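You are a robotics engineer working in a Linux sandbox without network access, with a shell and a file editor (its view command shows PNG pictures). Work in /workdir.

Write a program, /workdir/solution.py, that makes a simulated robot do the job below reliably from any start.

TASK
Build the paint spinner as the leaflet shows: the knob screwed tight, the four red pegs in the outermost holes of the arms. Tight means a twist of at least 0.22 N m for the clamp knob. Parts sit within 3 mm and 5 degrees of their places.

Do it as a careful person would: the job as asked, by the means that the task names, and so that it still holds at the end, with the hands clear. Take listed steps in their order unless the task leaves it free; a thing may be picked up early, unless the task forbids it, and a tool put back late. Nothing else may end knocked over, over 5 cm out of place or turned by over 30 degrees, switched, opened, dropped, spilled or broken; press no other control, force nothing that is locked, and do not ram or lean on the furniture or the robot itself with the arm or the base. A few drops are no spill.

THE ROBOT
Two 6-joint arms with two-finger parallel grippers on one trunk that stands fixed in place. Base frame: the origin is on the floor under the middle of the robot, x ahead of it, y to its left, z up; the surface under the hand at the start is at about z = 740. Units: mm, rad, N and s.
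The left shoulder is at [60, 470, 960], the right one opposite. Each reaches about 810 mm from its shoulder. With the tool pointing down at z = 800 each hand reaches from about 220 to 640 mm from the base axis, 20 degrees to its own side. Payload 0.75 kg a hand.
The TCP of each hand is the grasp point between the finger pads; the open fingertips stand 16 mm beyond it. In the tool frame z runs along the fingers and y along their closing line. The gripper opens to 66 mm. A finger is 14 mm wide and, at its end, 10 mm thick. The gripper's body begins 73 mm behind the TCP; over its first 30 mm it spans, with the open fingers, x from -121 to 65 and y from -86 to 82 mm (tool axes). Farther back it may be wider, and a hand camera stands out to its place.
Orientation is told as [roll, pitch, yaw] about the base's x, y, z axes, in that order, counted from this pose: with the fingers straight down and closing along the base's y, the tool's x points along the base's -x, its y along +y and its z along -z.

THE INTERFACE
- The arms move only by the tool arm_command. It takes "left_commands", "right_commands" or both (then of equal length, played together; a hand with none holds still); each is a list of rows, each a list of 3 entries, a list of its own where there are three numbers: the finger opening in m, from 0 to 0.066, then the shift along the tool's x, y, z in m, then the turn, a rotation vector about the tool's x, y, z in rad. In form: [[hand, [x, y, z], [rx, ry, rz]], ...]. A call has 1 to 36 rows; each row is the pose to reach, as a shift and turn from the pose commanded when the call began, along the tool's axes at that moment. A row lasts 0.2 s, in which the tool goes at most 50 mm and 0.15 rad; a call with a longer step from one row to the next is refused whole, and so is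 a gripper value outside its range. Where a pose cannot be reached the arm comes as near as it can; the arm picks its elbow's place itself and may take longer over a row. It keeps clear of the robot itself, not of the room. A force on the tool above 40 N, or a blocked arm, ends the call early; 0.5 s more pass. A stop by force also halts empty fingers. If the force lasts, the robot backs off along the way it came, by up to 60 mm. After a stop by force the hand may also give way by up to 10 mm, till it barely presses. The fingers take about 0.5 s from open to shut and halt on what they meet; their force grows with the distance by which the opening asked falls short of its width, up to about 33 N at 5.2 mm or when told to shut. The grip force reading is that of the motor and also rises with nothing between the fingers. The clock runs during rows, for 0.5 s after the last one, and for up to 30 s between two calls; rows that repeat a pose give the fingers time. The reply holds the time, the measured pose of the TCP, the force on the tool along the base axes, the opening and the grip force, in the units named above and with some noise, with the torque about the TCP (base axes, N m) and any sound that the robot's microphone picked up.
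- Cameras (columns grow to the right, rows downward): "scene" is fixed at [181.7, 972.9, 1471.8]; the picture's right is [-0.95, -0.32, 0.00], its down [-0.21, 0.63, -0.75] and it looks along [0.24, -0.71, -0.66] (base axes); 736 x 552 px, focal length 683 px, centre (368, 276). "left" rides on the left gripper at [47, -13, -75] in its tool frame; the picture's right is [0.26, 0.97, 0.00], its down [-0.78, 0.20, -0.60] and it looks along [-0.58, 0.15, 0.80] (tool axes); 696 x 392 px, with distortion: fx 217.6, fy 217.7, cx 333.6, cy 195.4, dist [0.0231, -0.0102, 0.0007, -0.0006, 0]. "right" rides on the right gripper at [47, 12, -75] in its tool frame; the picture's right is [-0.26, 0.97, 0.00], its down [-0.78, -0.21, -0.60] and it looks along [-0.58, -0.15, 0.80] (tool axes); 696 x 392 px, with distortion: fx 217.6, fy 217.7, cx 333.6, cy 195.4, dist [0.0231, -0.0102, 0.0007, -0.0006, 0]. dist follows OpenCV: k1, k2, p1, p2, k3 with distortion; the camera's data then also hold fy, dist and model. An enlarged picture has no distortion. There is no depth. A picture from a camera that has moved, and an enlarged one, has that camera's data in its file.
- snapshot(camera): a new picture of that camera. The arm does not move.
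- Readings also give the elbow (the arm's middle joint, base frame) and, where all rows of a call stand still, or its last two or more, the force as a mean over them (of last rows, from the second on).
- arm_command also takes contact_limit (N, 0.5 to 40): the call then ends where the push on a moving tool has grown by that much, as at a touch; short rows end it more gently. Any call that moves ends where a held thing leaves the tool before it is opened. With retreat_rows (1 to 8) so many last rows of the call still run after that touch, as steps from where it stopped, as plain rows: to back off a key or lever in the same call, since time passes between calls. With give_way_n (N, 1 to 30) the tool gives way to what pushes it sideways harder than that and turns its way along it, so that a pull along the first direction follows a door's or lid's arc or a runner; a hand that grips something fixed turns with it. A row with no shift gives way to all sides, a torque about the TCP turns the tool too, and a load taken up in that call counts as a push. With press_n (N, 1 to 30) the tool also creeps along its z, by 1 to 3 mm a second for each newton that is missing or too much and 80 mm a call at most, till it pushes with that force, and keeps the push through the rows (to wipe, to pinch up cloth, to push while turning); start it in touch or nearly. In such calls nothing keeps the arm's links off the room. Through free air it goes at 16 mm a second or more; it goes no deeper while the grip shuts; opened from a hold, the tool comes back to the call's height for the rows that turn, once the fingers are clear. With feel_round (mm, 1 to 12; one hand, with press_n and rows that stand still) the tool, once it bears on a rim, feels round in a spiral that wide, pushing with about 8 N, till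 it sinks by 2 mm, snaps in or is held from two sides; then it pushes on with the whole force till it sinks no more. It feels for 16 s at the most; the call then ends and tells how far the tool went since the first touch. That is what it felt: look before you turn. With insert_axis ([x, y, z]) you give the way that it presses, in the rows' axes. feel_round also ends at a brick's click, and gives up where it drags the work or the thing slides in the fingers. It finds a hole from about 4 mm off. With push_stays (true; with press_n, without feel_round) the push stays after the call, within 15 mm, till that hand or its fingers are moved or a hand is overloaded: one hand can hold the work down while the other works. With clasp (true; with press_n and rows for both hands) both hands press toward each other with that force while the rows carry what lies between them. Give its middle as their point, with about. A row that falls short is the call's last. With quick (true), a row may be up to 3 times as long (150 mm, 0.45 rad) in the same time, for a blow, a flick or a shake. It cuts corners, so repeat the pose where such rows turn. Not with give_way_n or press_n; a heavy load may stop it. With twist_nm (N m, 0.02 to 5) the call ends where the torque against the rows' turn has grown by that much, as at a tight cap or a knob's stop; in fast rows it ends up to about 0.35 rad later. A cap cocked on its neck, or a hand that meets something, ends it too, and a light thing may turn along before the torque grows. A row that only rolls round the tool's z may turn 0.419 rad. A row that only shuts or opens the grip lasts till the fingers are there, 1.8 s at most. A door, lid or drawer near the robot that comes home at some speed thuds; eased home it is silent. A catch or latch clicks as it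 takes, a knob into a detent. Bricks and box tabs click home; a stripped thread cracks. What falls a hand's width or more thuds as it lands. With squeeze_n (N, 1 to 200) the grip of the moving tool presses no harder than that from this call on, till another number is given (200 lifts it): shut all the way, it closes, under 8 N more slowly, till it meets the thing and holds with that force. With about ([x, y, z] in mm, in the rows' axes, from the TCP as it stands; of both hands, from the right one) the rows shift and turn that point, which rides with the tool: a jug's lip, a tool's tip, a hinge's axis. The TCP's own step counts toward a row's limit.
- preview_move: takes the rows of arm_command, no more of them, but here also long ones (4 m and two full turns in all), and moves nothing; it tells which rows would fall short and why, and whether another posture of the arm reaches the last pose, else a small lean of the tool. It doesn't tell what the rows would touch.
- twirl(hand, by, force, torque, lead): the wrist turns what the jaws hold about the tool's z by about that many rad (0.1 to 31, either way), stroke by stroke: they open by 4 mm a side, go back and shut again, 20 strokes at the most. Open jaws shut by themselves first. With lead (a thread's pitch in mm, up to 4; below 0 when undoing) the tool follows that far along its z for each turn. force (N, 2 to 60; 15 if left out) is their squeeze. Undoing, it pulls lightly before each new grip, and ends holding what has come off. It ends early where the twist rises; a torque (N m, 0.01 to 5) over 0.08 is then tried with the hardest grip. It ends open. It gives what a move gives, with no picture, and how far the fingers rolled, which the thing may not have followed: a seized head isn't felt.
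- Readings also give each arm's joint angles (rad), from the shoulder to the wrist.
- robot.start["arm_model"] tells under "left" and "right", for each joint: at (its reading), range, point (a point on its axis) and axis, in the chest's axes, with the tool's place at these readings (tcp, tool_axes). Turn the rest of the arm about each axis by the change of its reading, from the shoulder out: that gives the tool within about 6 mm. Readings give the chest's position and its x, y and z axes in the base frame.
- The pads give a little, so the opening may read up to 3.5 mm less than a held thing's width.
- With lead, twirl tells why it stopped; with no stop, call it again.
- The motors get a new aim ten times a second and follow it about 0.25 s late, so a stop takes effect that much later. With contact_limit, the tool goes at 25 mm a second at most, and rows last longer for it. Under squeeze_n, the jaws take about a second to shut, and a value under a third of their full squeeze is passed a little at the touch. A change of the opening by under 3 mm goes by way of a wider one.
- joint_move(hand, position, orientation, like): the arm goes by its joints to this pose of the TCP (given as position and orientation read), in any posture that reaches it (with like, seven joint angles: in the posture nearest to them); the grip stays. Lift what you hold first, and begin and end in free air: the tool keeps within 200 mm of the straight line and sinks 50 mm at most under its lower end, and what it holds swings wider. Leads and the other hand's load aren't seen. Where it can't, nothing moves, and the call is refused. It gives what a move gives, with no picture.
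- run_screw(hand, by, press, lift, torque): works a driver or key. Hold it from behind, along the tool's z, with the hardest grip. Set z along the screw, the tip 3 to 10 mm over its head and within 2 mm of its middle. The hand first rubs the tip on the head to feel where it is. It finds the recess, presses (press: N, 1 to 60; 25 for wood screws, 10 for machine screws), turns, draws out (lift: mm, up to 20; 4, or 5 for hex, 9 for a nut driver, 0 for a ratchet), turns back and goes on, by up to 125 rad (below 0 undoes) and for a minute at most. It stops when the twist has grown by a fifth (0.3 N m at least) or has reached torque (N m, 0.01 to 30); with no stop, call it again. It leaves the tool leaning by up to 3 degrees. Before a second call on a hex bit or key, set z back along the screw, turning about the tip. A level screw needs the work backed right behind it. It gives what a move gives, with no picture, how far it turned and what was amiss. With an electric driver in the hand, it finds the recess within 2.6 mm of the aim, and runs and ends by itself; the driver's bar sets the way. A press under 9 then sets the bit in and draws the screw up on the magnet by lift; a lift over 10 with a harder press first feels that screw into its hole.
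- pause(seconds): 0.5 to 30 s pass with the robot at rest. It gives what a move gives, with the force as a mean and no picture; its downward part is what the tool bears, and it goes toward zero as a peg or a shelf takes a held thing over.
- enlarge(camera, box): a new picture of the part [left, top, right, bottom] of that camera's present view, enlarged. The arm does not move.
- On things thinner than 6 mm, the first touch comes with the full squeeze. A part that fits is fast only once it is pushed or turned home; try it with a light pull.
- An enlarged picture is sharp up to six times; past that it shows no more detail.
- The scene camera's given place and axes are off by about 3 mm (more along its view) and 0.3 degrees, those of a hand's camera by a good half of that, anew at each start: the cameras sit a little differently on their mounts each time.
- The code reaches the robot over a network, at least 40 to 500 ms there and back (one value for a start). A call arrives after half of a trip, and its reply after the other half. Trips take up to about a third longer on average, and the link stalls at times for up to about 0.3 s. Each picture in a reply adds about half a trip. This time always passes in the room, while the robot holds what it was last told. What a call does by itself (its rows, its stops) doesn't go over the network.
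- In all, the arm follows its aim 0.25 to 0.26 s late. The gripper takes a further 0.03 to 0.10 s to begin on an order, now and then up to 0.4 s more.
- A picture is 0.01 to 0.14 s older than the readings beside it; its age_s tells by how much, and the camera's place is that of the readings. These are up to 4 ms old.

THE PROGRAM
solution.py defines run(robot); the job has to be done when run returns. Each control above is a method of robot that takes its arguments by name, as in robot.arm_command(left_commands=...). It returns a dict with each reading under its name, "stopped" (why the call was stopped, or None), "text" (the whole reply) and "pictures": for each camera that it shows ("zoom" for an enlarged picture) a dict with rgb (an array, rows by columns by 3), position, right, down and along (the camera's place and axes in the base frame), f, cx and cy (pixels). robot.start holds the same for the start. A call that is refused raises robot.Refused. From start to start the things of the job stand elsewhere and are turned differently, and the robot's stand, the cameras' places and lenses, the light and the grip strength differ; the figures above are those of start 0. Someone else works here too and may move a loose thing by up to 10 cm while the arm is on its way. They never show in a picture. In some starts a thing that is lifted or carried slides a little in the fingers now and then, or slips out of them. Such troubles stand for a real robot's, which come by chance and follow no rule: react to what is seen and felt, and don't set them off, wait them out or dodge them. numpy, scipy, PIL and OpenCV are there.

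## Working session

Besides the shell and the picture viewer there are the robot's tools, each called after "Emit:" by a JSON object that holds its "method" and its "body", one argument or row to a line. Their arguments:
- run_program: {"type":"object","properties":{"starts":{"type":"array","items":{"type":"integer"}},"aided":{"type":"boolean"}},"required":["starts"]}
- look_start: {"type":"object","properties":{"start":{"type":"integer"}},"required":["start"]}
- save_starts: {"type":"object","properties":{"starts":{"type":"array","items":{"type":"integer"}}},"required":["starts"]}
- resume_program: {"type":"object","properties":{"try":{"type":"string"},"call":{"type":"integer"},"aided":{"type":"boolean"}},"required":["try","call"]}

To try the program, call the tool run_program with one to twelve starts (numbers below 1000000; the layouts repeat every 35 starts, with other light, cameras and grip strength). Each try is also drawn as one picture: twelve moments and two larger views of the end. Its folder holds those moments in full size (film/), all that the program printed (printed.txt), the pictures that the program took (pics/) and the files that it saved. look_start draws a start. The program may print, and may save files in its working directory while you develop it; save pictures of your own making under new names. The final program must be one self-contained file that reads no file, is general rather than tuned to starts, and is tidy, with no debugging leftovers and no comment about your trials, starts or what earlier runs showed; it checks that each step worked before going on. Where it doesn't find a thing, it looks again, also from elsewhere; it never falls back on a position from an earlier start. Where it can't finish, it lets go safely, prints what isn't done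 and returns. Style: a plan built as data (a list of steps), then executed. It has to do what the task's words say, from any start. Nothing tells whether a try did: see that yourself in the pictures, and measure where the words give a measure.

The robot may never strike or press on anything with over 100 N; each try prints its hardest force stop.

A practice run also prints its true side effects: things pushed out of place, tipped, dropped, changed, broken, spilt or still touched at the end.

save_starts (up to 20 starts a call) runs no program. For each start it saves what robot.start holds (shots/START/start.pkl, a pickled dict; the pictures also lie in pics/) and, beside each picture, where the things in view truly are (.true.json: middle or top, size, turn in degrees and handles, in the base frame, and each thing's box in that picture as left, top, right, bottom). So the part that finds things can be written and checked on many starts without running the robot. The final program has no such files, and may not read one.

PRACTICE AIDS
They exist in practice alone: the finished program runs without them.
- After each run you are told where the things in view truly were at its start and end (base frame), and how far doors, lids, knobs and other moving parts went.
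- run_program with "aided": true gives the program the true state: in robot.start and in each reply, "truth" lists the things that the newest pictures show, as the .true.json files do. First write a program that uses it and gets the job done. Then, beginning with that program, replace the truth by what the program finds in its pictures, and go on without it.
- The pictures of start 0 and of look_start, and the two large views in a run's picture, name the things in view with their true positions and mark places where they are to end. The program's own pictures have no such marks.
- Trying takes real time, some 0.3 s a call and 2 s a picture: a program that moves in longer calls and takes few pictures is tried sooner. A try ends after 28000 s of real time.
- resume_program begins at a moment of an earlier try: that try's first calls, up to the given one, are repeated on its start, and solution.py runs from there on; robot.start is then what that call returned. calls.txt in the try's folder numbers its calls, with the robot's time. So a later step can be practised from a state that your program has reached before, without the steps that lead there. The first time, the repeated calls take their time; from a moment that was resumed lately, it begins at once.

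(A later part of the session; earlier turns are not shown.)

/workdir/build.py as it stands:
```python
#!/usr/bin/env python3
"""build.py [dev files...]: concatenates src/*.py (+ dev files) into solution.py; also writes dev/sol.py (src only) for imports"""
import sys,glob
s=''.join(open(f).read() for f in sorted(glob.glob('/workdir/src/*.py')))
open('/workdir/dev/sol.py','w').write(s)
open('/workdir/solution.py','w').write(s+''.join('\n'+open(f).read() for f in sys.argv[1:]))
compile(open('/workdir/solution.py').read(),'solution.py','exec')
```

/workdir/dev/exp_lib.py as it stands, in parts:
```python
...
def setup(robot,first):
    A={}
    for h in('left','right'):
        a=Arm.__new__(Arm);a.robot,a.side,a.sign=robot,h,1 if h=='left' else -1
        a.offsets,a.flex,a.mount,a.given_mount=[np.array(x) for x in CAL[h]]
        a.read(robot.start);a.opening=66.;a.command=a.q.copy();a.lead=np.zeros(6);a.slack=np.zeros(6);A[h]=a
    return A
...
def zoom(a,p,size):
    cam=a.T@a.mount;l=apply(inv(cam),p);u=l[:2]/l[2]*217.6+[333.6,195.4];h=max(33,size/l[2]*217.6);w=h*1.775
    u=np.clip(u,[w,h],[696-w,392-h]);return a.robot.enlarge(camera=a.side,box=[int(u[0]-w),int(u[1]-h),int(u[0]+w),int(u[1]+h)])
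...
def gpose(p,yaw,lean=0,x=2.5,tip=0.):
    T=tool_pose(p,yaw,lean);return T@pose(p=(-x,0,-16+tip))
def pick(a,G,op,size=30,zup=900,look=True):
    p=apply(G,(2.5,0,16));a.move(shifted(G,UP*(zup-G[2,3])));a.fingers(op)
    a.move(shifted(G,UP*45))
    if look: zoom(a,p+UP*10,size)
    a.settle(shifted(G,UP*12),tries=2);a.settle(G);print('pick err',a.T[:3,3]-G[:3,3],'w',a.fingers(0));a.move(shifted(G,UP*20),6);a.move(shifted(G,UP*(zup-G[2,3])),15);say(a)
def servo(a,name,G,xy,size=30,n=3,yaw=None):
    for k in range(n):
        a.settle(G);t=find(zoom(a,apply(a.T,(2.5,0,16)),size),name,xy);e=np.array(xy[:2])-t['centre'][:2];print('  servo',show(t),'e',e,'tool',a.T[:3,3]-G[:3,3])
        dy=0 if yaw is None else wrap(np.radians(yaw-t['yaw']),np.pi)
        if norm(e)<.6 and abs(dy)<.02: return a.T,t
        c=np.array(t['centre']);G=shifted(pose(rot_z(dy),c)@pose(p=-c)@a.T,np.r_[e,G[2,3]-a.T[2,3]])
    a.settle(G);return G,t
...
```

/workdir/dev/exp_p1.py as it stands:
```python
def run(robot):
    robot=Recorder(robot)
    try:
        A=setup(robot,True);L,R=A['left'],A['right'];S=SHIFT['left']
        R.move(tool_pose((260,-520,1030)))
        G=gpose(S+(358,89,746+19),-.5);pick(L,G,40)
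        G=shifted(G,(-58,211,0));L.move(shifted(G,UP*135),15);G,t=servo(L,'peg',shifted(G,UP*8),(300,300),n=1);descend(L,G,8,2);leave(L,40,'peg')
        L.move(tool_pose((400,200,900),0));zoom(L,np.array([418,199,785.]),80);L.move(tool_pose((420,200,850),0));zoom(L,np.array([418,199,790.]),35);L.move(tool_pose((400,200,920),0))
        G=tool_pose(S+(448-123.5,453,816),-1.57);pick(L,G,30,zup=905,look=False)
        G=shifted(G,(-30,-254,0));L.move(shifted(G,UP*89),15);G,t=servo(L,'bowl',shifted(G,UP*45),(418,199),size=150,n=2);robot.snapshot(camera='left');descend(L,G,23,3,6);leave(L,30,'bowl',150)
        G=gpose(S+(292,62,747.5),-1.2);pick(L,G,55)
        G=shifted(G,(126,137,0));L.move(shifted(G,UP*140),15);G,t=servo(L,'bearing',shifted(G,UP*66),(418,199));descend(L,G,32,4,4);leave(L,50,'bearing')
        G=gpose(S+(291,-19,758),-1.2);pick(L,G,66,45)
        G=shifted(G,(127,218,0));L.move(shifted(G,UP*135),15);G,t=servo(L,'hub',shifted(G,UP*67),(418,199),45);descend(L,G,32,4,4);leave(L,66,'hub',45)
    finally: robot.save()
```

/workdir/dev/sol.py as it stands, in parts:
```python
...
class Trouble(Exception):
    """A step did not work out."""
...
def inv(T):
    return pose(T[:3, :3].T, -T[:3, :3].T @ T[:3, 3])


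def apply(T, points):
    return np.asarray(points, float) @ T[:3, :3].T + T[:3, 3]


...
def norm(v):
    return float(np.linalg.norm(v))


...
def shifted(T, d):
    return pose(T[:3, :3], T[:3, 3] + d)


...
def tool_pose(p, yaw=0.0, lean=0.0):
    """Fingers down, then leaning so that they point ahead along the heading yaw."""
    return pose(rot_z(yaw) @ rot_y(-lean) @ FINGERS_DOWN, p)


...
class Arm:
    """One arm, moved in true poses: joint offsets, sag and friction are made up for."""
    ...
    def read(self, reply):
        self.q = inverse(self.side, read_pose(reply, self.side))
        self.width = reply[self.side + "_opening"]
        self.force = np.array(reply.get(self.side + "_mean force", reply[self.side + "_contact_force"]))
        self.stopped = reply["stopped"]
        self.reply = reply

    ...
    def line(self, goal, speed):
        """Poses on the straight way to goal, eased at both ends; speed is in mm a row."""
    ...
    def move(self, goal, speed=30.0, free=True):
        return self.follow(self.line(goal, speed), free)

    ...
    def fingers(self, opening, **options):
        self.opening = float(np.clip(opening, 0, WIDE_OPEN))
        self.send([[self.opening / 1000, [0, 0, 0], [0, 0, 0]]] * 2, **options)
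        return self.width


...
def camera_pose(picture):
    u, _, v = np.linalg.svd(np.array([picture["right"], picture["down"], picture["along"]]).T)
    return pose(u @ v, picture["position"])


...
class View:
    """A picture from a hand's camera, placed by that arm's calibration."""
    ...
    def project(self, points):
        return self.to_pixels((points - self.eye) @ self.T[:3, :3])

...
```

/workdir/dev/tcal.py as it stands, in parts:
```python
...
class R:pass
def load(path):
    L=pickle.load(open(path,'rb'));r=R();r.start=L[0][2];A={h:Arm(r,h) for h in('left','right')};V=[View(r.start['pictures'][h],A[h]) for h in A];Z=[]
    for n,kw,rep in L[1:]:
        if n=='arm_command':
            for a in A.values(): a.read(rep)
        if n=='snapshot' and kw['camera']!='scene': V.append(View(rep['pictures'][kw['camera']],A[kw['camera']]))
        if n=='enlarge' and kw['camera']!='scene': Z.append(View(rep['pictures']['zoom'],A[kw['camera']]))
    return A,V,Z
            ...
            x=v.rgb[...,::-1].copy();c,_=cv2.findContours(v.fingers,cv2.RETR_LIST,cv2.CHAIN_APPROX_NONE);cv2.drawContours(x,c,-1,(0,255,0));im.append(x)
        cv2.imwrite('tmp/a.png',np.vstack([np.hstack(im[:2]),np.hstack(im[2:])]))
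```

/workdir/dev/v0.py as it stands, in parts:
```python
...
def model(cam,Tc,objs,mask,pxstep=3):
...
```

Emit:
{"method": "run_program", "body": {
  "starts": [22],
  "aided": true
}}

```text
start 22: the program crashed; ended at 104 s after 57 calls; force stops 0; side effects: sp bowl is still touched; picture: runs/011_start22/film.png
truly, at the start (base frame, mm): spinner foot middle [418.0, 199.0, 777.0], turned 79.0 degrees; splash bowl middle [448.0, 453.0, 788.0], turned -88.0 degrees; ball bearing middle [292.0, 62.0, 751.0], turned 134.0 degrees; spinner hub middle [291.0, -19.0, 772.0], turned -11.0 degrees; blue spinner arm middle [470.0, -222.0, 750.0], turned 164.0 degrees; orange spinner arm middle [444.0, -16.0, 752.0], turned 87.0 degrees; carrier peg middle [358.0, 89.0, 766.0], turned -129.0 degrees; carrier peg middle [565.0, 208.0, 766.0], turned 136.0 degrees; carrier peg middle [321.0, -201.0, 766.0], turned -136.0 degrees; carrier peg middle [592.0, 96.0, 766.0], turned -140.0 degrees; clamp knob middle [271.0, -100.0, 755.0], turned 126.0 degrees; peg holder middle [551.0, -44.0, 753.0], turned -90.0 degrees; spinner board middle [448.0, 247.0, 743.0], turned -90.0 degrees
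truly, at the end (base frame, mm): spinner foot middle [418.0, 199.0, 777.0], turned 79.0 degrees; splash bowl middle [417.0, 207.0, 832.0], turned -84.0 degrees; ball bearing middle [292.0, 62.0, 751.0], turned 134.0 degrees; spinner hub middle [291.0, -19.0, 772.0], turned -11.0 degrees; blue spinner arm middle [470.0, -222.0, 750.0], turned 164.0 degrees; orange spinner arm middle [444.0, -16.0, 752.0], turned 87.0 degrees; carrier peg middle [300.0, 300.0, 766.0], turned -130.0 degrees; carrier peg middle [565.0, 208.0, 766.0], turned 136.0 degrees; carrier peg middle [321.0, -201.0, 766.0], turned -136.0 degrees; carrier peg middle [592.0, 96.0, 766.0], turned -140.0 degrees; clamp knob middle [271.0, -100.0, 755.0], turned 126.0 degrees; spinner board middle [448.0, 247.0, 743.0], turned -90.0 degrees; teal t-shirt middle [300.0, -595.0, 762.0]; peg holder middle [551.0, -44.0, 753.0], turned -90.0 degrees; spinner leaflet middle [748.0, 202.0, 873.0], turned -89.0 degrees
pick err [-0.7  0.6 -0.3] w 14.6
    > [] F [-1.  -0.3 -3.1] M [-0.13, -0.02, 0.04] w 14.6
  servo ('carrier peg', [299.0, 299.0, 774.0], -130.0, 1, [754.0, 795.0]) e [1. 1.] tool [-0.5 -0.2  0.2]
   d 3.0 [-0.2  0.2 -0.7] [-0.4 -0.2  2.8]  []
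   d 6.0 [-0.1  0.   0.1] [0.4 0.1 2.7]  []
   d 8.0 [ 0.1 -0.1 -0.2] [-0.5  0.6  3. ]  []
   d 10.0 [ 0.1 -0.2  1.5] [-0.5  2.1  8.5]  []
    > [] F [ 0.1 -0.3  1. ] M [0.09, 0.08, -0.03] w 39.4
  left ('carrier peg', [300.0, 300.0, 766.0], -130.0, 0, [746.0, 786.0])
pick err [-0.3  0.4  0.1] w 3.4
    > [] F [ 0.7  0.5 -7.5] M [0.01, 0.21, -0.04] w 3.4
Traceback (most recent call last):
  File "solution.py", line 494, in run
    G=shifted(G,(-30,-254,0));L.move(shifted(G,UP*89),15);G,t=servo(L,'bowl',shifted(G,UP*45),(418,199),size=150,n=2);robot.snapshot(camera='left');descend(L,G,23,3,6);leave(L,30,'bowl',150)
                                                              ~~~~~^^^^^^^^^^^^^^^^^^^^^^^^^^^^^^^^^^^^^^^^^^^^^^^^^^
  File "solution.py", line 473, in servo
    a.settle(G);t=find(zoom(a,apply(a.T,(2.5,0,16)),size),name,xy);e=np.array(xy[:2])-t['centre'][:2];print('  servo',show(t),'e',e,'tool',a.T[:3,3]-G[:3,3])
                       ~~~~^^^^^^^^^^^^^^^^^^^^^^^^^^^^^^
  File "solution.py", line 456, in zoom
    u=np.clip(u,[w,h],[696-w,392-h]);return a.robot.enlarge(camera=a.side,box=[int(u[0]-w),int(u[1]-h),int(u[0]+w),int(u[1]+h)])
                                            ~~~~~~~~~~~~~~~^^^^^^^^^^^^^^^^^^^^^^^^^^^^^^^^^^^^^^^^^^^^^^^^^^^^^^^^^^^^^^^^^^^^^
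  File "solution.py", line 436, in call
    r=getattr(s.r,name)(**kw);s.n+=1;s.log.append((name,kw,r))
Refused: -414 is not a number from 0 to 696
```

```bash
cd /workdir && cat > dev/rec.py <<'E'


# ---- dev recorder; REPLAY=(folder, n) repeats the first n replies of that try (use with resume_program call=n)
import pickle as _pk, traceback as _tb, time as _time, os as _os
REPLAY=None
class Recorder:
    def __init__(s,robot):
        s.r=robot;s.Refused=robot.Refused;s.old=[];s.warned=False;s.start=robot.start
        if REPLAY:
            s.old=_pk.load(open(f'/workdir/runs/{REPLAY[0]}/log.pkl','rb'))[:REPLAY[1]+1];s.start=s.old[0][2]
        s.log=[('start',{},s.start)];s.n=0;s.truth=s.start.get('truth')
    def __getattr__(s,name):
        def call(**kw):
            if s.n+1<len(s.old):
                n,k,r=s.old[s.n+1]
                if (n!=name or repr(k)!=repr(kw)) and not s.warned: s.warned=True;print('REPLAY MISMATCH at',s.n+1,n,name)
                if s.n+2==len(s.old): print('======== live from',s.n+2)
                kw=k
            else: r=getattr(s.r,name)(**kw)
            s.n+=1;s.log.append((name,kw,r))
            if r.get('truth'): s.truth=r['truth']
            return r
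        return call
    def save(s): _pk.dump(s.log,open('log.pkl','wb'))
E
sed -i 's/h=max(33,size\/l\[2\]\*217.6)/h=min(190,max(33,size\/l[2]*217.6))/' dev/exp_lib.py; echo "REPLAY=('011_start22',57)" > tmp/rp.py; tail -4 runs/011_start22/calls.txt | cut -c1-200; python3 -c "
import pickle;print(len(pickle.load(open('runs/011_start22/log.pkl','rb'))))"; ./build.py dev/rec.py tmp/rp.py dev/cal22.py dev/exp_lib.py dev/exp_p1.py
```

```text
53 99.8 s arm_command
54 101.1 s arm_command
55 102.3 s arm_command
56 103.6 s arm_command
57
```

```bash
cd /workdir && head -2 runs/011_start22/calls.txt; echo "REPLAY=('011_start22',56)" > tmp/rp.py; ./build.py dev/rec.py tmp/rp.py dev/cal22.py dev/exp_lib.py dev/exp_p1.py
```

```text
1 4.2 s arm_command
2 7.2 s arm_command
```

Emit:
{"method": "resume_program", "body": {
  "try": "011_start22",
  "call": 56,
  "aided": true
}}

```text
start 22: the program ran to its end; ended at 267 s after 97 calls; force stops 4, the hardest at 40 N; side effects: none; picture: runs/012_start22/film.png
truly, at the start (base frame, mm): spinner foot middle [418.0, 199.0, 777.0], turned 79.0 degrees; splash bowl middle [448.0, 453.0, 788.0], turned -88.0 degrees; ball bearing middle [292.0, 62.0, 751.0], turned 134.0 degrees; spinner hub middle [291.0, -19.0, 772.0], turned -11.0 degrees; blue spinner arm middle [470.0, -222.0, 750.0], turned 164.0 degrees; orange spinner arm middle [444.0, -16.0, 752.0], turned 87.0 degrees; carrier peg middle [358.0, 89.0, 766.0], turned -129.0 degrees; carrier peg middle [565.0, 208.0, 766.0], turned 136.0 degrees; carrier peg middle [321.0, -201.0, 766.0], turned -136.0 degrees; carrier peg middle [592.0, 96.0, 766.0], turned -140.0 degrees; clamp knob middle [271.0, -100.0, 755.0], turned 126.0 degrees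; peg holder middle [551.0, -44.0, 753.0], turned -90.0 degrees; spinner board middle [448.0, 247.0, 743.0], turned -90.0 degrees
truly, at the end (base frame, mm): spinner foot middle [482.0, 272.0, 777.0], turned 84.0 degrees; splash bowl middle [427.0, 238.0, 829.0], turned -78.0 degrees; spinner hub middle [369.0, 173.0, 785.0], turned -22.0 degrees; blue spinner arm middle [470.0, -221.0, 750.0], turned 163.0 degrees; orange spinner arm middle [444.0, -15.0, 752.0], turned 87.0 degrees; carrier peg middle [301.0, 301.0, 766.0], turned -130.0 degrees; carrier peg middle [594.0, 215.0, 754.0], turned 103.0 degrees; carrier peg middle [322.0, -200.0, 766.0], turned -136.0 degrees; carrier peg middle [593.0, 97.0, 766.0], turned -140.0 degrees; clamp knob middle [272.0, -98.0, 755.0], turned 126.0 degrees; spinner board middle [449.0, 248.0, 743.0], turned -90.0 degrees; teal t-shirt middle [300.0, -595.0, 762.0]; peg holder middle [552.0, -43.0, 753.0], turned -90.0 degrees; spinner leaflet middle [748.0, 202.0, 873.0], turned -89.0 degrees

   d 10.0 [ 0.1 -0.2  1.5] [-0.5  2.1  8.5]  []
    > [] F [ 0.1 -0.3  1. ] M [0.09, 0.08, -0.03] w 39.4
  left ('carrier peg', [300.0, 300.0, 766.0], -130.0, 0, [746.0, 786.0])
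pick err [-0.3  0.4  0.1] w 3.4
    > [] F [ 0.7  0.5 -7.5] M [0.01, 0.21, -0.04] w 3.4
======== live from 57
  servo ('splash bowl', [418.0, 207.0, 831.0], -84.0, 0, [788.0, 874.0]) e [ 0. -8.] tool [0.  0.2 0.5]
  servo ('splash bowl', [417.0, 200.0, 831.0], -84.0, 1, [787.0, 876.0]) e [ 1. -1.] tool [ 0.1  0.3 -0.4]
   d 6.0 [ 0.8 -1.5 -0.9] [ 0.2  0.2 -0.8]  []
   d 12.0 [ 0.2 -1.6  0.5] [-1.  -1.5  3.5]  []
   d 18.0 [-0.2 -0.6  0.7] [ 0.8 -1.   0.6]  []
   d 23.0 [ 0.1 -0.8  1.3] [-1.4  0.3  3.2]  []
   d 26.0 [-0.5 -1.3  3. ] [-3.2  1.   5.9]  []
    > [] F [-1.2  0.8  0. ] M [-0.06, -0.03, 0.03] w 30.5
  left ('splash bowl', [418.0, 198.0, 810.0], -83.0, 0, [768.0, 852.0])
pick err [-6.8 -5.9  3.5] w 30.3
    > [] F [-0.6  1.2 -4.5] M [-0.12, -0.1, 0.01] w 30.3
  servo ('ball bearing', [403.0, 164.0, 837.0], 128.0, 5, [830.0, 844.0]) e [15. 35.] tool [-14.8 -36.7  21.6]
  servo ('ball bearing', [407.0, 167.0, 837.0], 125.0, 9, [829.0, 844.0]) e [11. 32.] tool [-11.8 -31.7  21.7]
  servo ('ball bearing', [408.0, 167.0, 836.0], 121.0, 13, [827.0, 845.0]) e [10. 32.] tool [-10.6 -31.4  21.1]
   d 4.0 [ -8.1 -30.6  24.8] [ -8.  -20.4  19.9]  []
    > ['stops so far: 4, the hardest at 40 N'] F [-2.2 -4.1  2. ] M [0.09, -0.11, -0.05] w 49.3
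  left ('ball bearing', [411.0, 164.0, 751.0], 117.0, 0, [746.0, 756.0])
pick err [-0.1  0.5 -0.4] w 47.5
    > ['stops so far: 4, the hardest at 40 N'] F [ 1.  -0.1 -4.7] M [-0.16, 0.03, 0.0] w 47.5
  servo ('spinner hub', [418.0, 201.0, 839.0], -11.0, 0, [812.0, 865.0]) e [ 0. -2.] tool [ 0.1  0.1 -0.8]
  servo ('spinner hub', [419.0, 200.0, 840.0], -11.0, 0, [813.0, 866.0]) e [-1. -1.] tool [1.1 0.6 0.3]
  servo ('spinner hub', [418.0, 199.0, 839.0], -11.0, 1, [812.0, 865.0]) e [0. 0.] tool [ 0.5  0.  -0.7]
   d 4.0 [-2.8 -5.1  1.8] [1.1 0.9 0.8]  []
   d 8.0 [-5.5 -7.8  0.6] [-1.2 -0.1 -0.5]  []
   d 12.0 [-6.2 -7.5  1.4] [ 1.1 -0.8  0.8]  []
   d 16.0 [-4.9 -7.8  2.1] [-1.2  0.9 -0.6]  []
   d 20.0 [-4.5 -8.   1.7] [-1.  -0.3  1.5]  []
   d 24.0 [-4.7 -7.2  1.4] [0.5 0.  0.7]  []
   d 28.0 [-4.6 -7.3  4.2] [-2.8  4.1  7. ]  []
   d 32.0 [-3.8 -8.   8.2] [-2.5  3.3  9.6]  []
    > ['stops so far: 4, the hardest at 40 N'] F [2.6 2.8 2. ] M [-0.16, -0.09, -0.05] w 64.9
  left ('spinner hub', [410.0, 193.0, 814.0], -17.0, 1, [786.0, 841.0])
```

View /workdir/runs/012_start22/film.png

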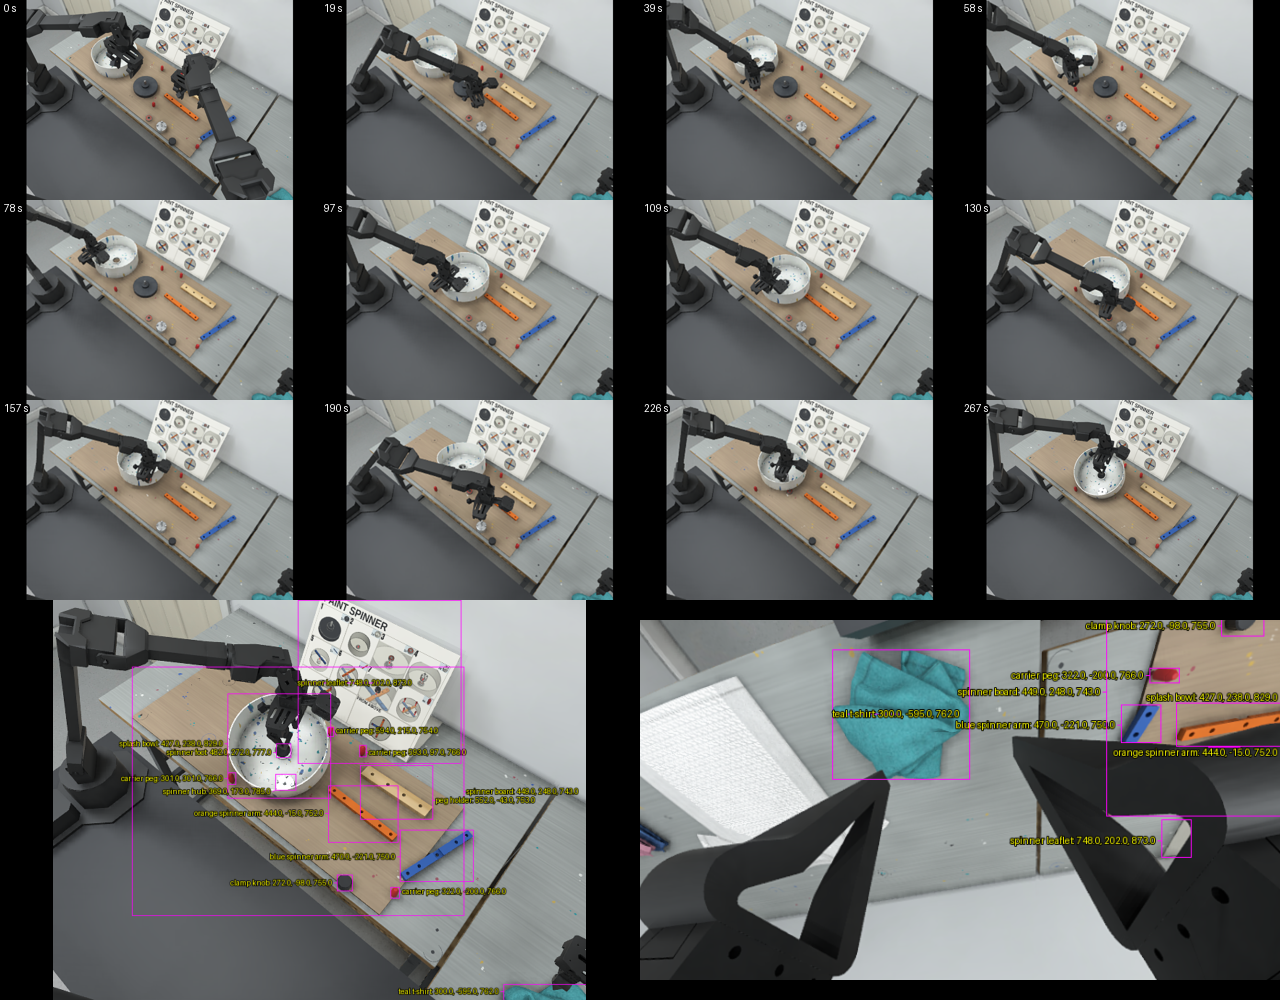

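```bash
cd /workdir
cat > dev/exp_hand.py <<'E'
def run(robot):
    robot=Recorder(robot)
    try:
        A=setup(robot,True);L,R=A['left'],A['right']
        R.move(tool_pose((300,-350,1030)));R.move(tool_pose((400,-170,1020),1.3,1.3))
        for op,yaws in((66,np.linspace(-3.3,2.2,12)),(16,(2.2,.7,-.9,-2.4))):
            L.fingers(op)
            for yaw in yaws:
                L.move(tool_pose((420,150,900),yaw),40);robot.enlarge(camera='right',box=[150,0,530,214]);robot.snapshot(camera='scene')
    finally: robot.save()
E
./build.py dev/rec.py dev/cal22.py dev/exp_lib.py dev/exp_hand.py
```

```text
(no output)
```

Emit:
{"method": "run_program", "body": {
  "starts": [22],
  "aided": true
}}

```text
start 22: the program ran to its end; ended at 83 s after 53 calls; force stops 0; side effects: none; picture: runs/013_start22/film.png
truly, at the start (base frame, mm): spinner foot middle [418.0, 199.0, 777.0], turned 79.0 degrees; splash bowl middle [448.0, 453.0, 788.0], turned -88.0 degrees; ball bearing middle [292.0, 62.0, 751.0], turned 134.0 degrees; spinner hub middle [291.0, -19.0, 772.0], turned -11.0 degrees; blue spinner arm middle [470.0, -222.0, 750.0], turned 164.0 degrees; orange spinner arm middle [444.0, -16.0, 752.0], turned 87.0 degrees; carrier peg middle [358.0, 89.0, 766.0], turned -129.0 degrees; carrier peg middle [565.0, 208.0, 766.0], turned 136.0 degrees; carrier peg middle [321.0, -201.0, 766.0], turned -136.0 degrees; carrier peg middle [592.0, 96.0, 766.0], turned -140.0 degrees; clamp knob middle [271.0, -100.0, 755.0], turned 126.0 degrees; peg holder middle [551.0, -44.0, 753.0], turned -90.0 degrees; spinner board middle [448.0, 247.0, 743.0], turned -90.0 degrees
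truly, at the end (base frame, mm): spinner foot middle [418.0, 199.0, 777.0], turned 79.0 degrees; splash bowl middle [448.0, 453.0, 788.0], turned -88.0 degrees; ball bearing middle [292.0, 62.0, 751.0], turned 134.0 degrees; spinner hub middle [291.0, -19.0, 772.0], turned -11.0 degrees; blue spinner arm middle [470.0, -222.0, 750.0], turned 164.0 degrees; orange spinner arm middle [444.0, -16.0, 752.0], turned 87.0 degrees; carrier peg middle [358.0, 89.0, 766.0], turned -129.0 degrees; carrier peg middle [565.0, 208.0, 766.0], turned 136.0 degrees; carrier peg middle [321.0, -201.0, 766.0], turned -136.0 degrees; carrier peg middle [592.0, 96.0, 766.0], turned -140.0 degrees; clamp knob middle [271.0, -100.0, 755.0], turned 126.0 degrees; spinner board middle [448.0, 247.0, 743.0], turned -90.0 degrees; peg holder middle [551.0, -44.0, 753.0], turned -90.0 degrees; spinner leaflet middle [748.0, 202.0, 873.0], turned -89.0 degrees
```

```bash
cd /workdir && cat > dev/carve.py <<'E'
import sys;sys.path.insert(0,'dev')
from tcal import *
L=pickle.load(open('runs/013_start22/log.pkl','rb'));r=R();r.start=L[0][2];A={h:Arm(r,h) for h in('left','right')};c=pickle.load(open('tmp/calib22.pkl','rb'))
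for h,a in A.items(): a.offsets,a.flex,a.mount=c[h]
S=[]
for n,kw,rep in L[1:]:
    if n=='arm_command':
        for a in A.values(): a.read(rep)
    if n=='enlarge': S.append([View(rep['pictures']['zoom'],A['right']),A['left'].T,A['left'].width])
    if n=='snapshot': S[-1].append(rep['pictures']['scene'])
g=np.stack(np.meshgrid(np.arange(-140,91,2.5),np.arange(-100,101,2.5),np.arange(-240,21,2.5),indexing='ij'),-1)
def carve(S):
    P=g.reshape(-1,3);idx=np.arange(len(P))
    for v,T,w,sc in S:
        W=apply(T,P[idx]);u=v.project(W).round().astype(int);ins=(u>=0).all(1)&(u<v.size).all(1);u=np.clip(u,0,v.size-1)
        br=cv2.erode((v.rgb.max(2)>105).astype(np.uint8),np.ones((3,3)))>0
        idx=idx[~(ins&br[u[:,1],u[:,0]])]
        l=apply(inv(camera_pose(sc)),apply(T,P[idx]));u=(l[:,:2]/l[:,2:]*sc['f']+[sc['cx'],sc['cy']]).round().astype(int);sz=np.array([736,552]);ins=(u>=0).all(1)&(u<sz).all(1);u=np.clip(u,0,sz-1)
        br=cv2.erode((sc['rgb'].max(2)>125).astype(np.uint8),np.ones((7,7)))>0
        idx=idx[~(ins&br[u[:,1],u[:,0]])]
    o=np.zeros(len(P),bool);o[idx]=1;return o.reshape(g.shape[:3])
o=carve(S[:12]);pickle.dump(o,open('tmp/hull.pkl','wb'))
import matplotlib;matplotlib.use('Agg');import matplotlib.pyplot as plt
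f,ax=plt.subplots(1,3,figsize=(17,6.5))
ax[0].imshow(o.sum(1).T,extent=(-141,91,21,-241),cmap='gray_r',vmax=60);ax[0].set_xlabel('x');ax[1].imshow(o.sum(0).T,extent=(-101,101,21,-241),cmap='gray_r',vmax=60);ax[1].set_xlabel('y')
zz=np.where(o,g[...,2],-250).max(2);m=ax[2].imshow(zz.T,extent=(-141,91,101,-101),cmap='nipy_spectral',vmin=-170,vmax=-50);plt.colorbar(m)
for a in ax:a.grid(alpha=.4);a.locator_params(nbins=14)
plt.tight_layout();plt.savefig('tmp/b.png',dpi=90)
b=cv2.imread('tmp/b.png');im=np.hstack([(255*(S[k][0].rgb[:390,150:550,::-1]/255.)**.6).astype(np.uint8) for k in(0,3,6,13)]);im=cv2.resize(im,(b.shape[1],int(390*b.shape[1]/1600)))
cv2.imwrite('tmp/a.png',np.vstack([im,b]))
E
python3 dev/carve.py && echo ok
```

```text
Traceback (most recent call last):
  File "/workdir/dev/carve.py", line 23, in <module>
    import matplotlib;matplotlib.use('Agg');import matplotlib.pyplot as plt
    ^^^^^^^^^^^^^^^^^
ModuleNotFoundError: No module named 'matplotlib'
```

```bash
cd /workdir && python3 - <<'E'
s=open('dev/carve.py').read().split('import matplotlib')[0]
s+='''
def pan(a,x0,y0):
    im=cv2.resize(a,None,fx=5,fy=5,interpolation=cv2.INTER_NEAREST)
    for x in range(-240,101,20):
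        u=int((x-x0)*2+2);cv2.line(im,(u,0),(u,600),(200,120,0),1);cv2.putText(im,str(x),(u-12,10),0,.3,(0,0,255))
        u=int((x-y0)*2+2);cv2.line(im,(0,u),(600,u),(200,120,0),1);cv2.putText(im,str(x),(0,u),0,.3,(0,0,255))
    return np.pad(im,((0,525-im.shape[0]),(0,10),(0,0)))
gr=lambda a:np.dstack([(255-np.clip(a*4+(a>0)*50,0,230)).astype(np.uint8)]*3)
zz=np.where(o,g[...,2],-250).max(2)
b=np.hstack([pan(gr(o.sum(1).T),-140,-240),pan(gr(o.sum(0).T),-100,-240),pan(cv2.applyColorMap(np.clip((zz.T+170)*255/120,0,255).astype(np.uint8),cv2.COLORMAP_TURBO),-140,-100)])
im=np.hstack([(255*(S[k][0].rgb[:390,150:550,::-1]/255.)**.6).astype(np.uint8) for k in(0,3,6,13)]);im=cv2.resize(im,(b.shape[1],int(390*b.shape[1]/1600)))
cv2.imwrite('tmp/a.png',np.vstack([im,b]))
'''
open('dev/carve.py','w').write(s)
E
python3 dev/carve.py && echo ok
```

```text
ok
```

View /workdir/tmp/a.png

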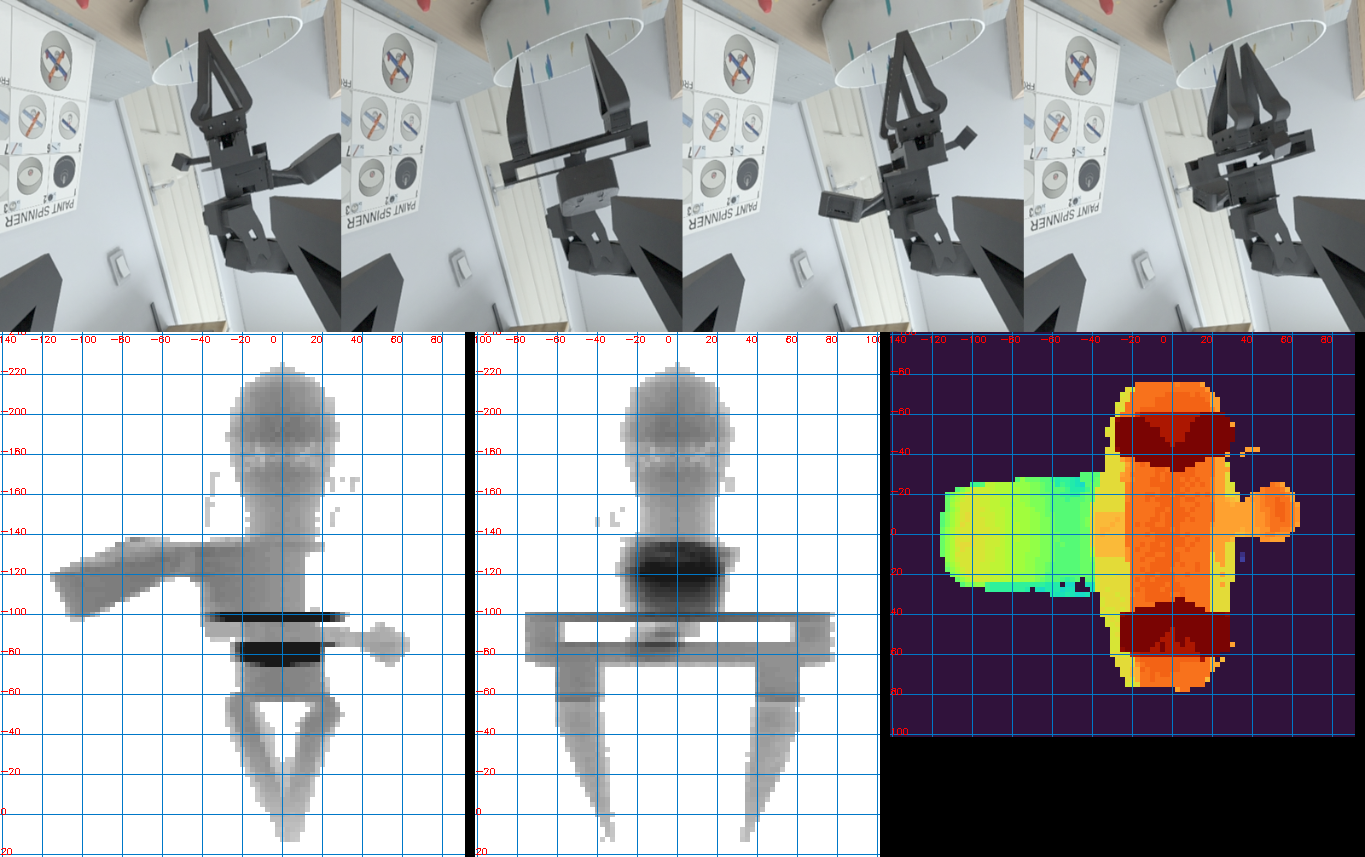

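```bash
cd /workdir
cat > dev/calls.py <<'E'
import pickle,sys
L=pickle.load(open(f'/workdir/runs/{sys.argv[1]}/log.pkl','rb'));a=int(sys.argv[2]) if len(sys.argv)>2 else 0;b=int(sys.argv[3]) if len(sys.argv)>3 else len(L)
for i,(n,k,r) in list(enumerate(L))[max(a,1):b]:
    h='left' if 'left_commands' in k or k.get('hand')=='left' else 'right'
    print(i,n[:4],(h[0],r[h+'_position'],r[h+'_opening'],r[h+'_contact_force'],r['stopped'] or '') if h+'_position' in r else k.get('camera'))
E
python3 dev/calls.py 012_start22 70 82; tail -1 runs/012_start22/calls.txt
```

```text
70 arm_ ('l', [295.2, 187.5, 887.2], 30.5, [-0.7, 1.2, -4.7], '')
71 enla left
72 arm_ ('l', [296.0, 186.4, 919.5], 30.5, [-0.1, 0.5, -4.0], '')
73 arm_ ('l', [294.4, 56.4, 899.8], 30.5, [-3.5, 6.8, -1.8], '')
74 arm_ ('l', [293.9, 55.7, 899.8], 55.4, [-2.5, 6.0, -0.3], '')
75 arm_ ('l', [294.6, 54.0, 810.6], 55.4, [0.5, -0.8, 1.6], '')
76 enla left
77 arm_ ('l', [292.1, 53.9, 782.1], 55.4, [-2.0, -1.4, 8.2], '')
78 arm_ ('l', [290.4, 52.3, 778.5], 55.4, [-5.4, -1.4, 10.4], '')
79 arm_ ('l', [284.2, 47.7, 768.1], 55.3, [-9.0, -8.4, 13.9], '')
80 arm_ ('l', [283.9, 48.1, 767.1], 54.9, [-9.6, -12.8, 14.6], '')
81 arm_ ('l', [284.8, 48.7, 767.0], 54.6, [-11.4, -16.1, 17.4], '')
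153 267.1 s arm_command
```

```bash
cd /workdir && python3 - <<'E'
s=open('dev/exp_p1.py').read()
s=s.replace("G=gpose(S+(292,62,747.5),-1.2);pick(L,G,55)\n        G=shifted(G,(126,137,0));","G=gpose(S+(292,62,747.5),0.82);pick(L,G,55)\n        G=gpose(S+(418,199,747.5),-.6);")
s=s.replace("G=gpose(S+(291,-19,758),-1.2);pick(L,G,66,45)\n        G=shifted(G,(127,218,0));","G=gpose(S+(291,-19,758),-2.0);pick(L,G,66,45)\n        G=gpose(S+(418,199,758),-.6);")
open('dev/exp_p1.py','w').write(s)
s=open('dev/exp_lib.py').read()
s=s.replace("if norm(e)<.6 and abs(dy)<.02: return a.T,t","if norm(e)>15 or a.stopped: raise Trouble('off')\n        if norm(e)<.6 and abs(dy)<.02: return a.T,t")
open('dev/exp_lib.py','w').write(s)
E
echo "REPLAY=('012_start22',72)" > tmp/rp.py; ./build.py dev/rec.py tmp/rp.py dev/cal22.py dev/exp_lib.py dev/exp_p1.py
```

```text
(no output)
```

Emit:
{"method": "resume_program", "body": {
  "try": "012_start22",
  "call": 72,
  "aided": true
}}

```text
start 22: the program ran to its end; ended at 269 s after 86 calls; force stops 0; side effects: none; picture: runs/014_start22/film.png
truly, at the start (base frame, mm): spinner foot middle [418.0, 199.0, 777.0], turned 79.0 degrees; splash bowl middle [448.0, 453.0, 788.0], turned -88.0 degrees; ball bearing middle [292.0, 62.0, 751.0], turned 134.0 degrees; spinner hub middle [291.0, -19.0, 772.0], turned -11.0 degrees; blue spinner arm middle [470.0, -222.0, 750.0], turned 164.0 degrees; orange spinner arm middle [444.0, -16.0, 752.0], turned 87.0 degrees; carrier peg middle [358.0, 89.0, 766.0], turned -129.0 degrees; carrier peg middle [565.0, 208.0, 766.0], turned 136.0 degrees; carrier peg middle [321.0, -201.0, 766.0], turned -136.0 degrees; carrier peg middle [592.0, 96.0, 766.0], turned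 -140.0 degrees; clamp knob middle [271.0, -100.0, 755.0], turned 126.0 degrees; peg holder middle [551.0, -44.0, 753.0], turned -90.0 degrees; spinner board middle [448.0, 247.0, 743.0], turned -90.0 degrees
truly, at the end (base frame, mm): spinner foot middle [418.0, 199.0, 777.0], turned 79.0 degrees; splash bowl middle [418.0, 198.0, 810.0], turned -84.0 degrees; spinner hub middle [418.0, 198.0, 812.0], turned 69.0 degrees; blue spinner arm middle [470.0, -222.0, 750.0], turned 164.0 degrees; orange spinner arm middle [444.0, -16.0, 752.0], turned 87.0 degrees; carrier peg middle [300.0, 300.0, 766.0], turned -130.0 degrees; carrier peg middle [321.0, -201.0, 766.0], turned -136.0 degrees; carrier peg middle [592.0, 96.0, 766.0], turned -140.0 degrees; clamp knob middle [271.0, -100.0, 755.0], turned 126.0 degrees; spinner board middle [448.0, 247.0, 743.0], turned -90.0 degrees; teal t-shirt middle [300.0, -595.0, 762.0]; peg holder middle [551.0, -44.0, 753.0], turned -90.0 degrees; spinner leaflet middle [748.0, 202.0, 873.0], turned -89.0 degrees
   d 10.0 [ 0.1 -0.2  1.5] [-0.5  2.1  8.5]  []
    > [] F [ 0.1 -0.3  1. ] M [0.09, 0.08, -0.03] w 39.4
  left ('carrier peg', [300.0, 300.0, 766.0], -130.0, 0, [746.0, 786.0])
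pick err [-0.3  0.4  0.1] w 3.4
    > [] F [ 0.7  0.5 -7.5] M [0.01, 0.21, -0.04] w 3.4
  servo ('splash bowl', [418.0, 207.0, 831.0], -84.0, 0, [788.0, 874.0]) e [ 0. -8.] tool [0.  0.2 0.5]
  servo ('splash bowl', [417.0, 200.0, 831.0], -84.0, 1, [787.0, 876.0]) e [ 1. -1.] tool [ 0.1  0.3 -0.4]
   d 6.0 [ 0.8 -1.5 -0.9] [ 0.2  0.2 -0.8]  []
   d 12.0 [ 0.2 -1.6  0.5] [-1.  -1.5  3.5]  []
   d 18.0 [-0.2 -0.6  0.7] [ 0.8 -1.   0.6]  []
   d 23.0 [ 0.1 -0.8  1.3] [-1.4  0.3  3.2]  []
   d 26.0 [-0.5 -1.3  3. ] [-3.2  1.   5.9]  []
    > [] F [-1.2  0.8  0. ] M [-0.06, -0.03, 0.03] w 30.5
  left ('splash bowl', [418.0, 198.0, 810.0], -83.0, 0, [768.0, 852.0])
======== live from 73
pick err [-0.3  0.1 -0.4] w 31.0
    > [] F [ 0.  -0.2 -4.6] M [-0.14, -0.02, 0.01] w 31.0
  servo ('ball bearing', [418.0, 200.0, 817.0], 52.0, 1, [812.0, 822.0]) e [ 0. -1.] tool [0.4 0.  0.2]
  servo ('ball bearing', [419.0, 198.0, 816.0], 52.0, 1, [811.0, 821.0]) e [-1.  1.] tool [ 0.2 -0.2 -0.6]
  servo ('ball bearing', [417.0, 200.0, 817.0], 52.0, 0, [812.0, 822.0]) e [ 1. -1.] tool [-1.1  0.6  0.3]
   d 4.0 [ 0.3 -0.6  0.9] [ 2.  -1.6  2.5]  []
   d 8.0 [-0.5  0.1  1. ] [-0.3  1.2  2.2]  []
   d 12.0 [-0.3  0.1  1.5] [-0.5 -1.   2.9]  []
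   d 16.0 [-0.   0.   0.7] [ 0.5 -1.   1.6]  []
   d 20.0 [ 0.2 -0.2  0.6] [ 0.6 -0.9  2.2]  []
   d 24.0 [-0.   0.   0.2] [-0.1  0.5  1.5]  []
   d 28.0 [ 0.4 -0.2  1.1] [ 0.5 -0.9  2.6]  []
   d 32.0 [ 0.4 -0.   2. ] [ 1.6 -1.8  8. ]  []
   d 36.0 [ 0.7 -0.2  5.8] [-1.1  2.7 13.6]  []
    > [] F [ 0.5 -0.6  0.5] M [-0.1, -0.06, 0.03] w 50.0
  left ('ball bearing', [418.0, 199.0, 787.0], 52.0, 0, [782.0, 792.0])
pick err [ 0.2 -0.  -0.6] w 46.4
    > [] F [-0.2  1.2 -4.6] M [-0.13, 0.01, 0.01] w 46.4
  servo ('spinner hub', [419.0, 199.0, 839.0], 68.0, 0, [812.0, 866.0]) e [-1.  0.] tool [-0.1 -0.1 -0.9]
  servo ('spinner hub', [418.0, 199.0, 840.0], 68.0, 0, [814.0, 867.0]) e [0. 0.] tool [ 0.4 -0.3  0.5]
   d 4.0 [ 0.7 -1.4  4.4] [-0.7  0.3  0.6]  []
   d 8.0 [ 1.3 -2.   3.8] [ 1.5 -1.   0.8]  []
   d 12.0 [ 0.8 -1.6  4.2] [0.6 0.  0.8]  []
   d 16.0 [ 1.9 -1.   4. ] [-0.3  0.   0.4]  []
   d 20.0 [ 2.  -1.3  7.4] [-2.1  2.6  6. ]  []
    > [] F [-1.8  1.1  0.2] M [-0.09, -0.01, 0.01] w 65.7
  left ('spinner hub', [418.0, 198.0, 812.0], 69.0, 0, [786.0, 839.0])
```

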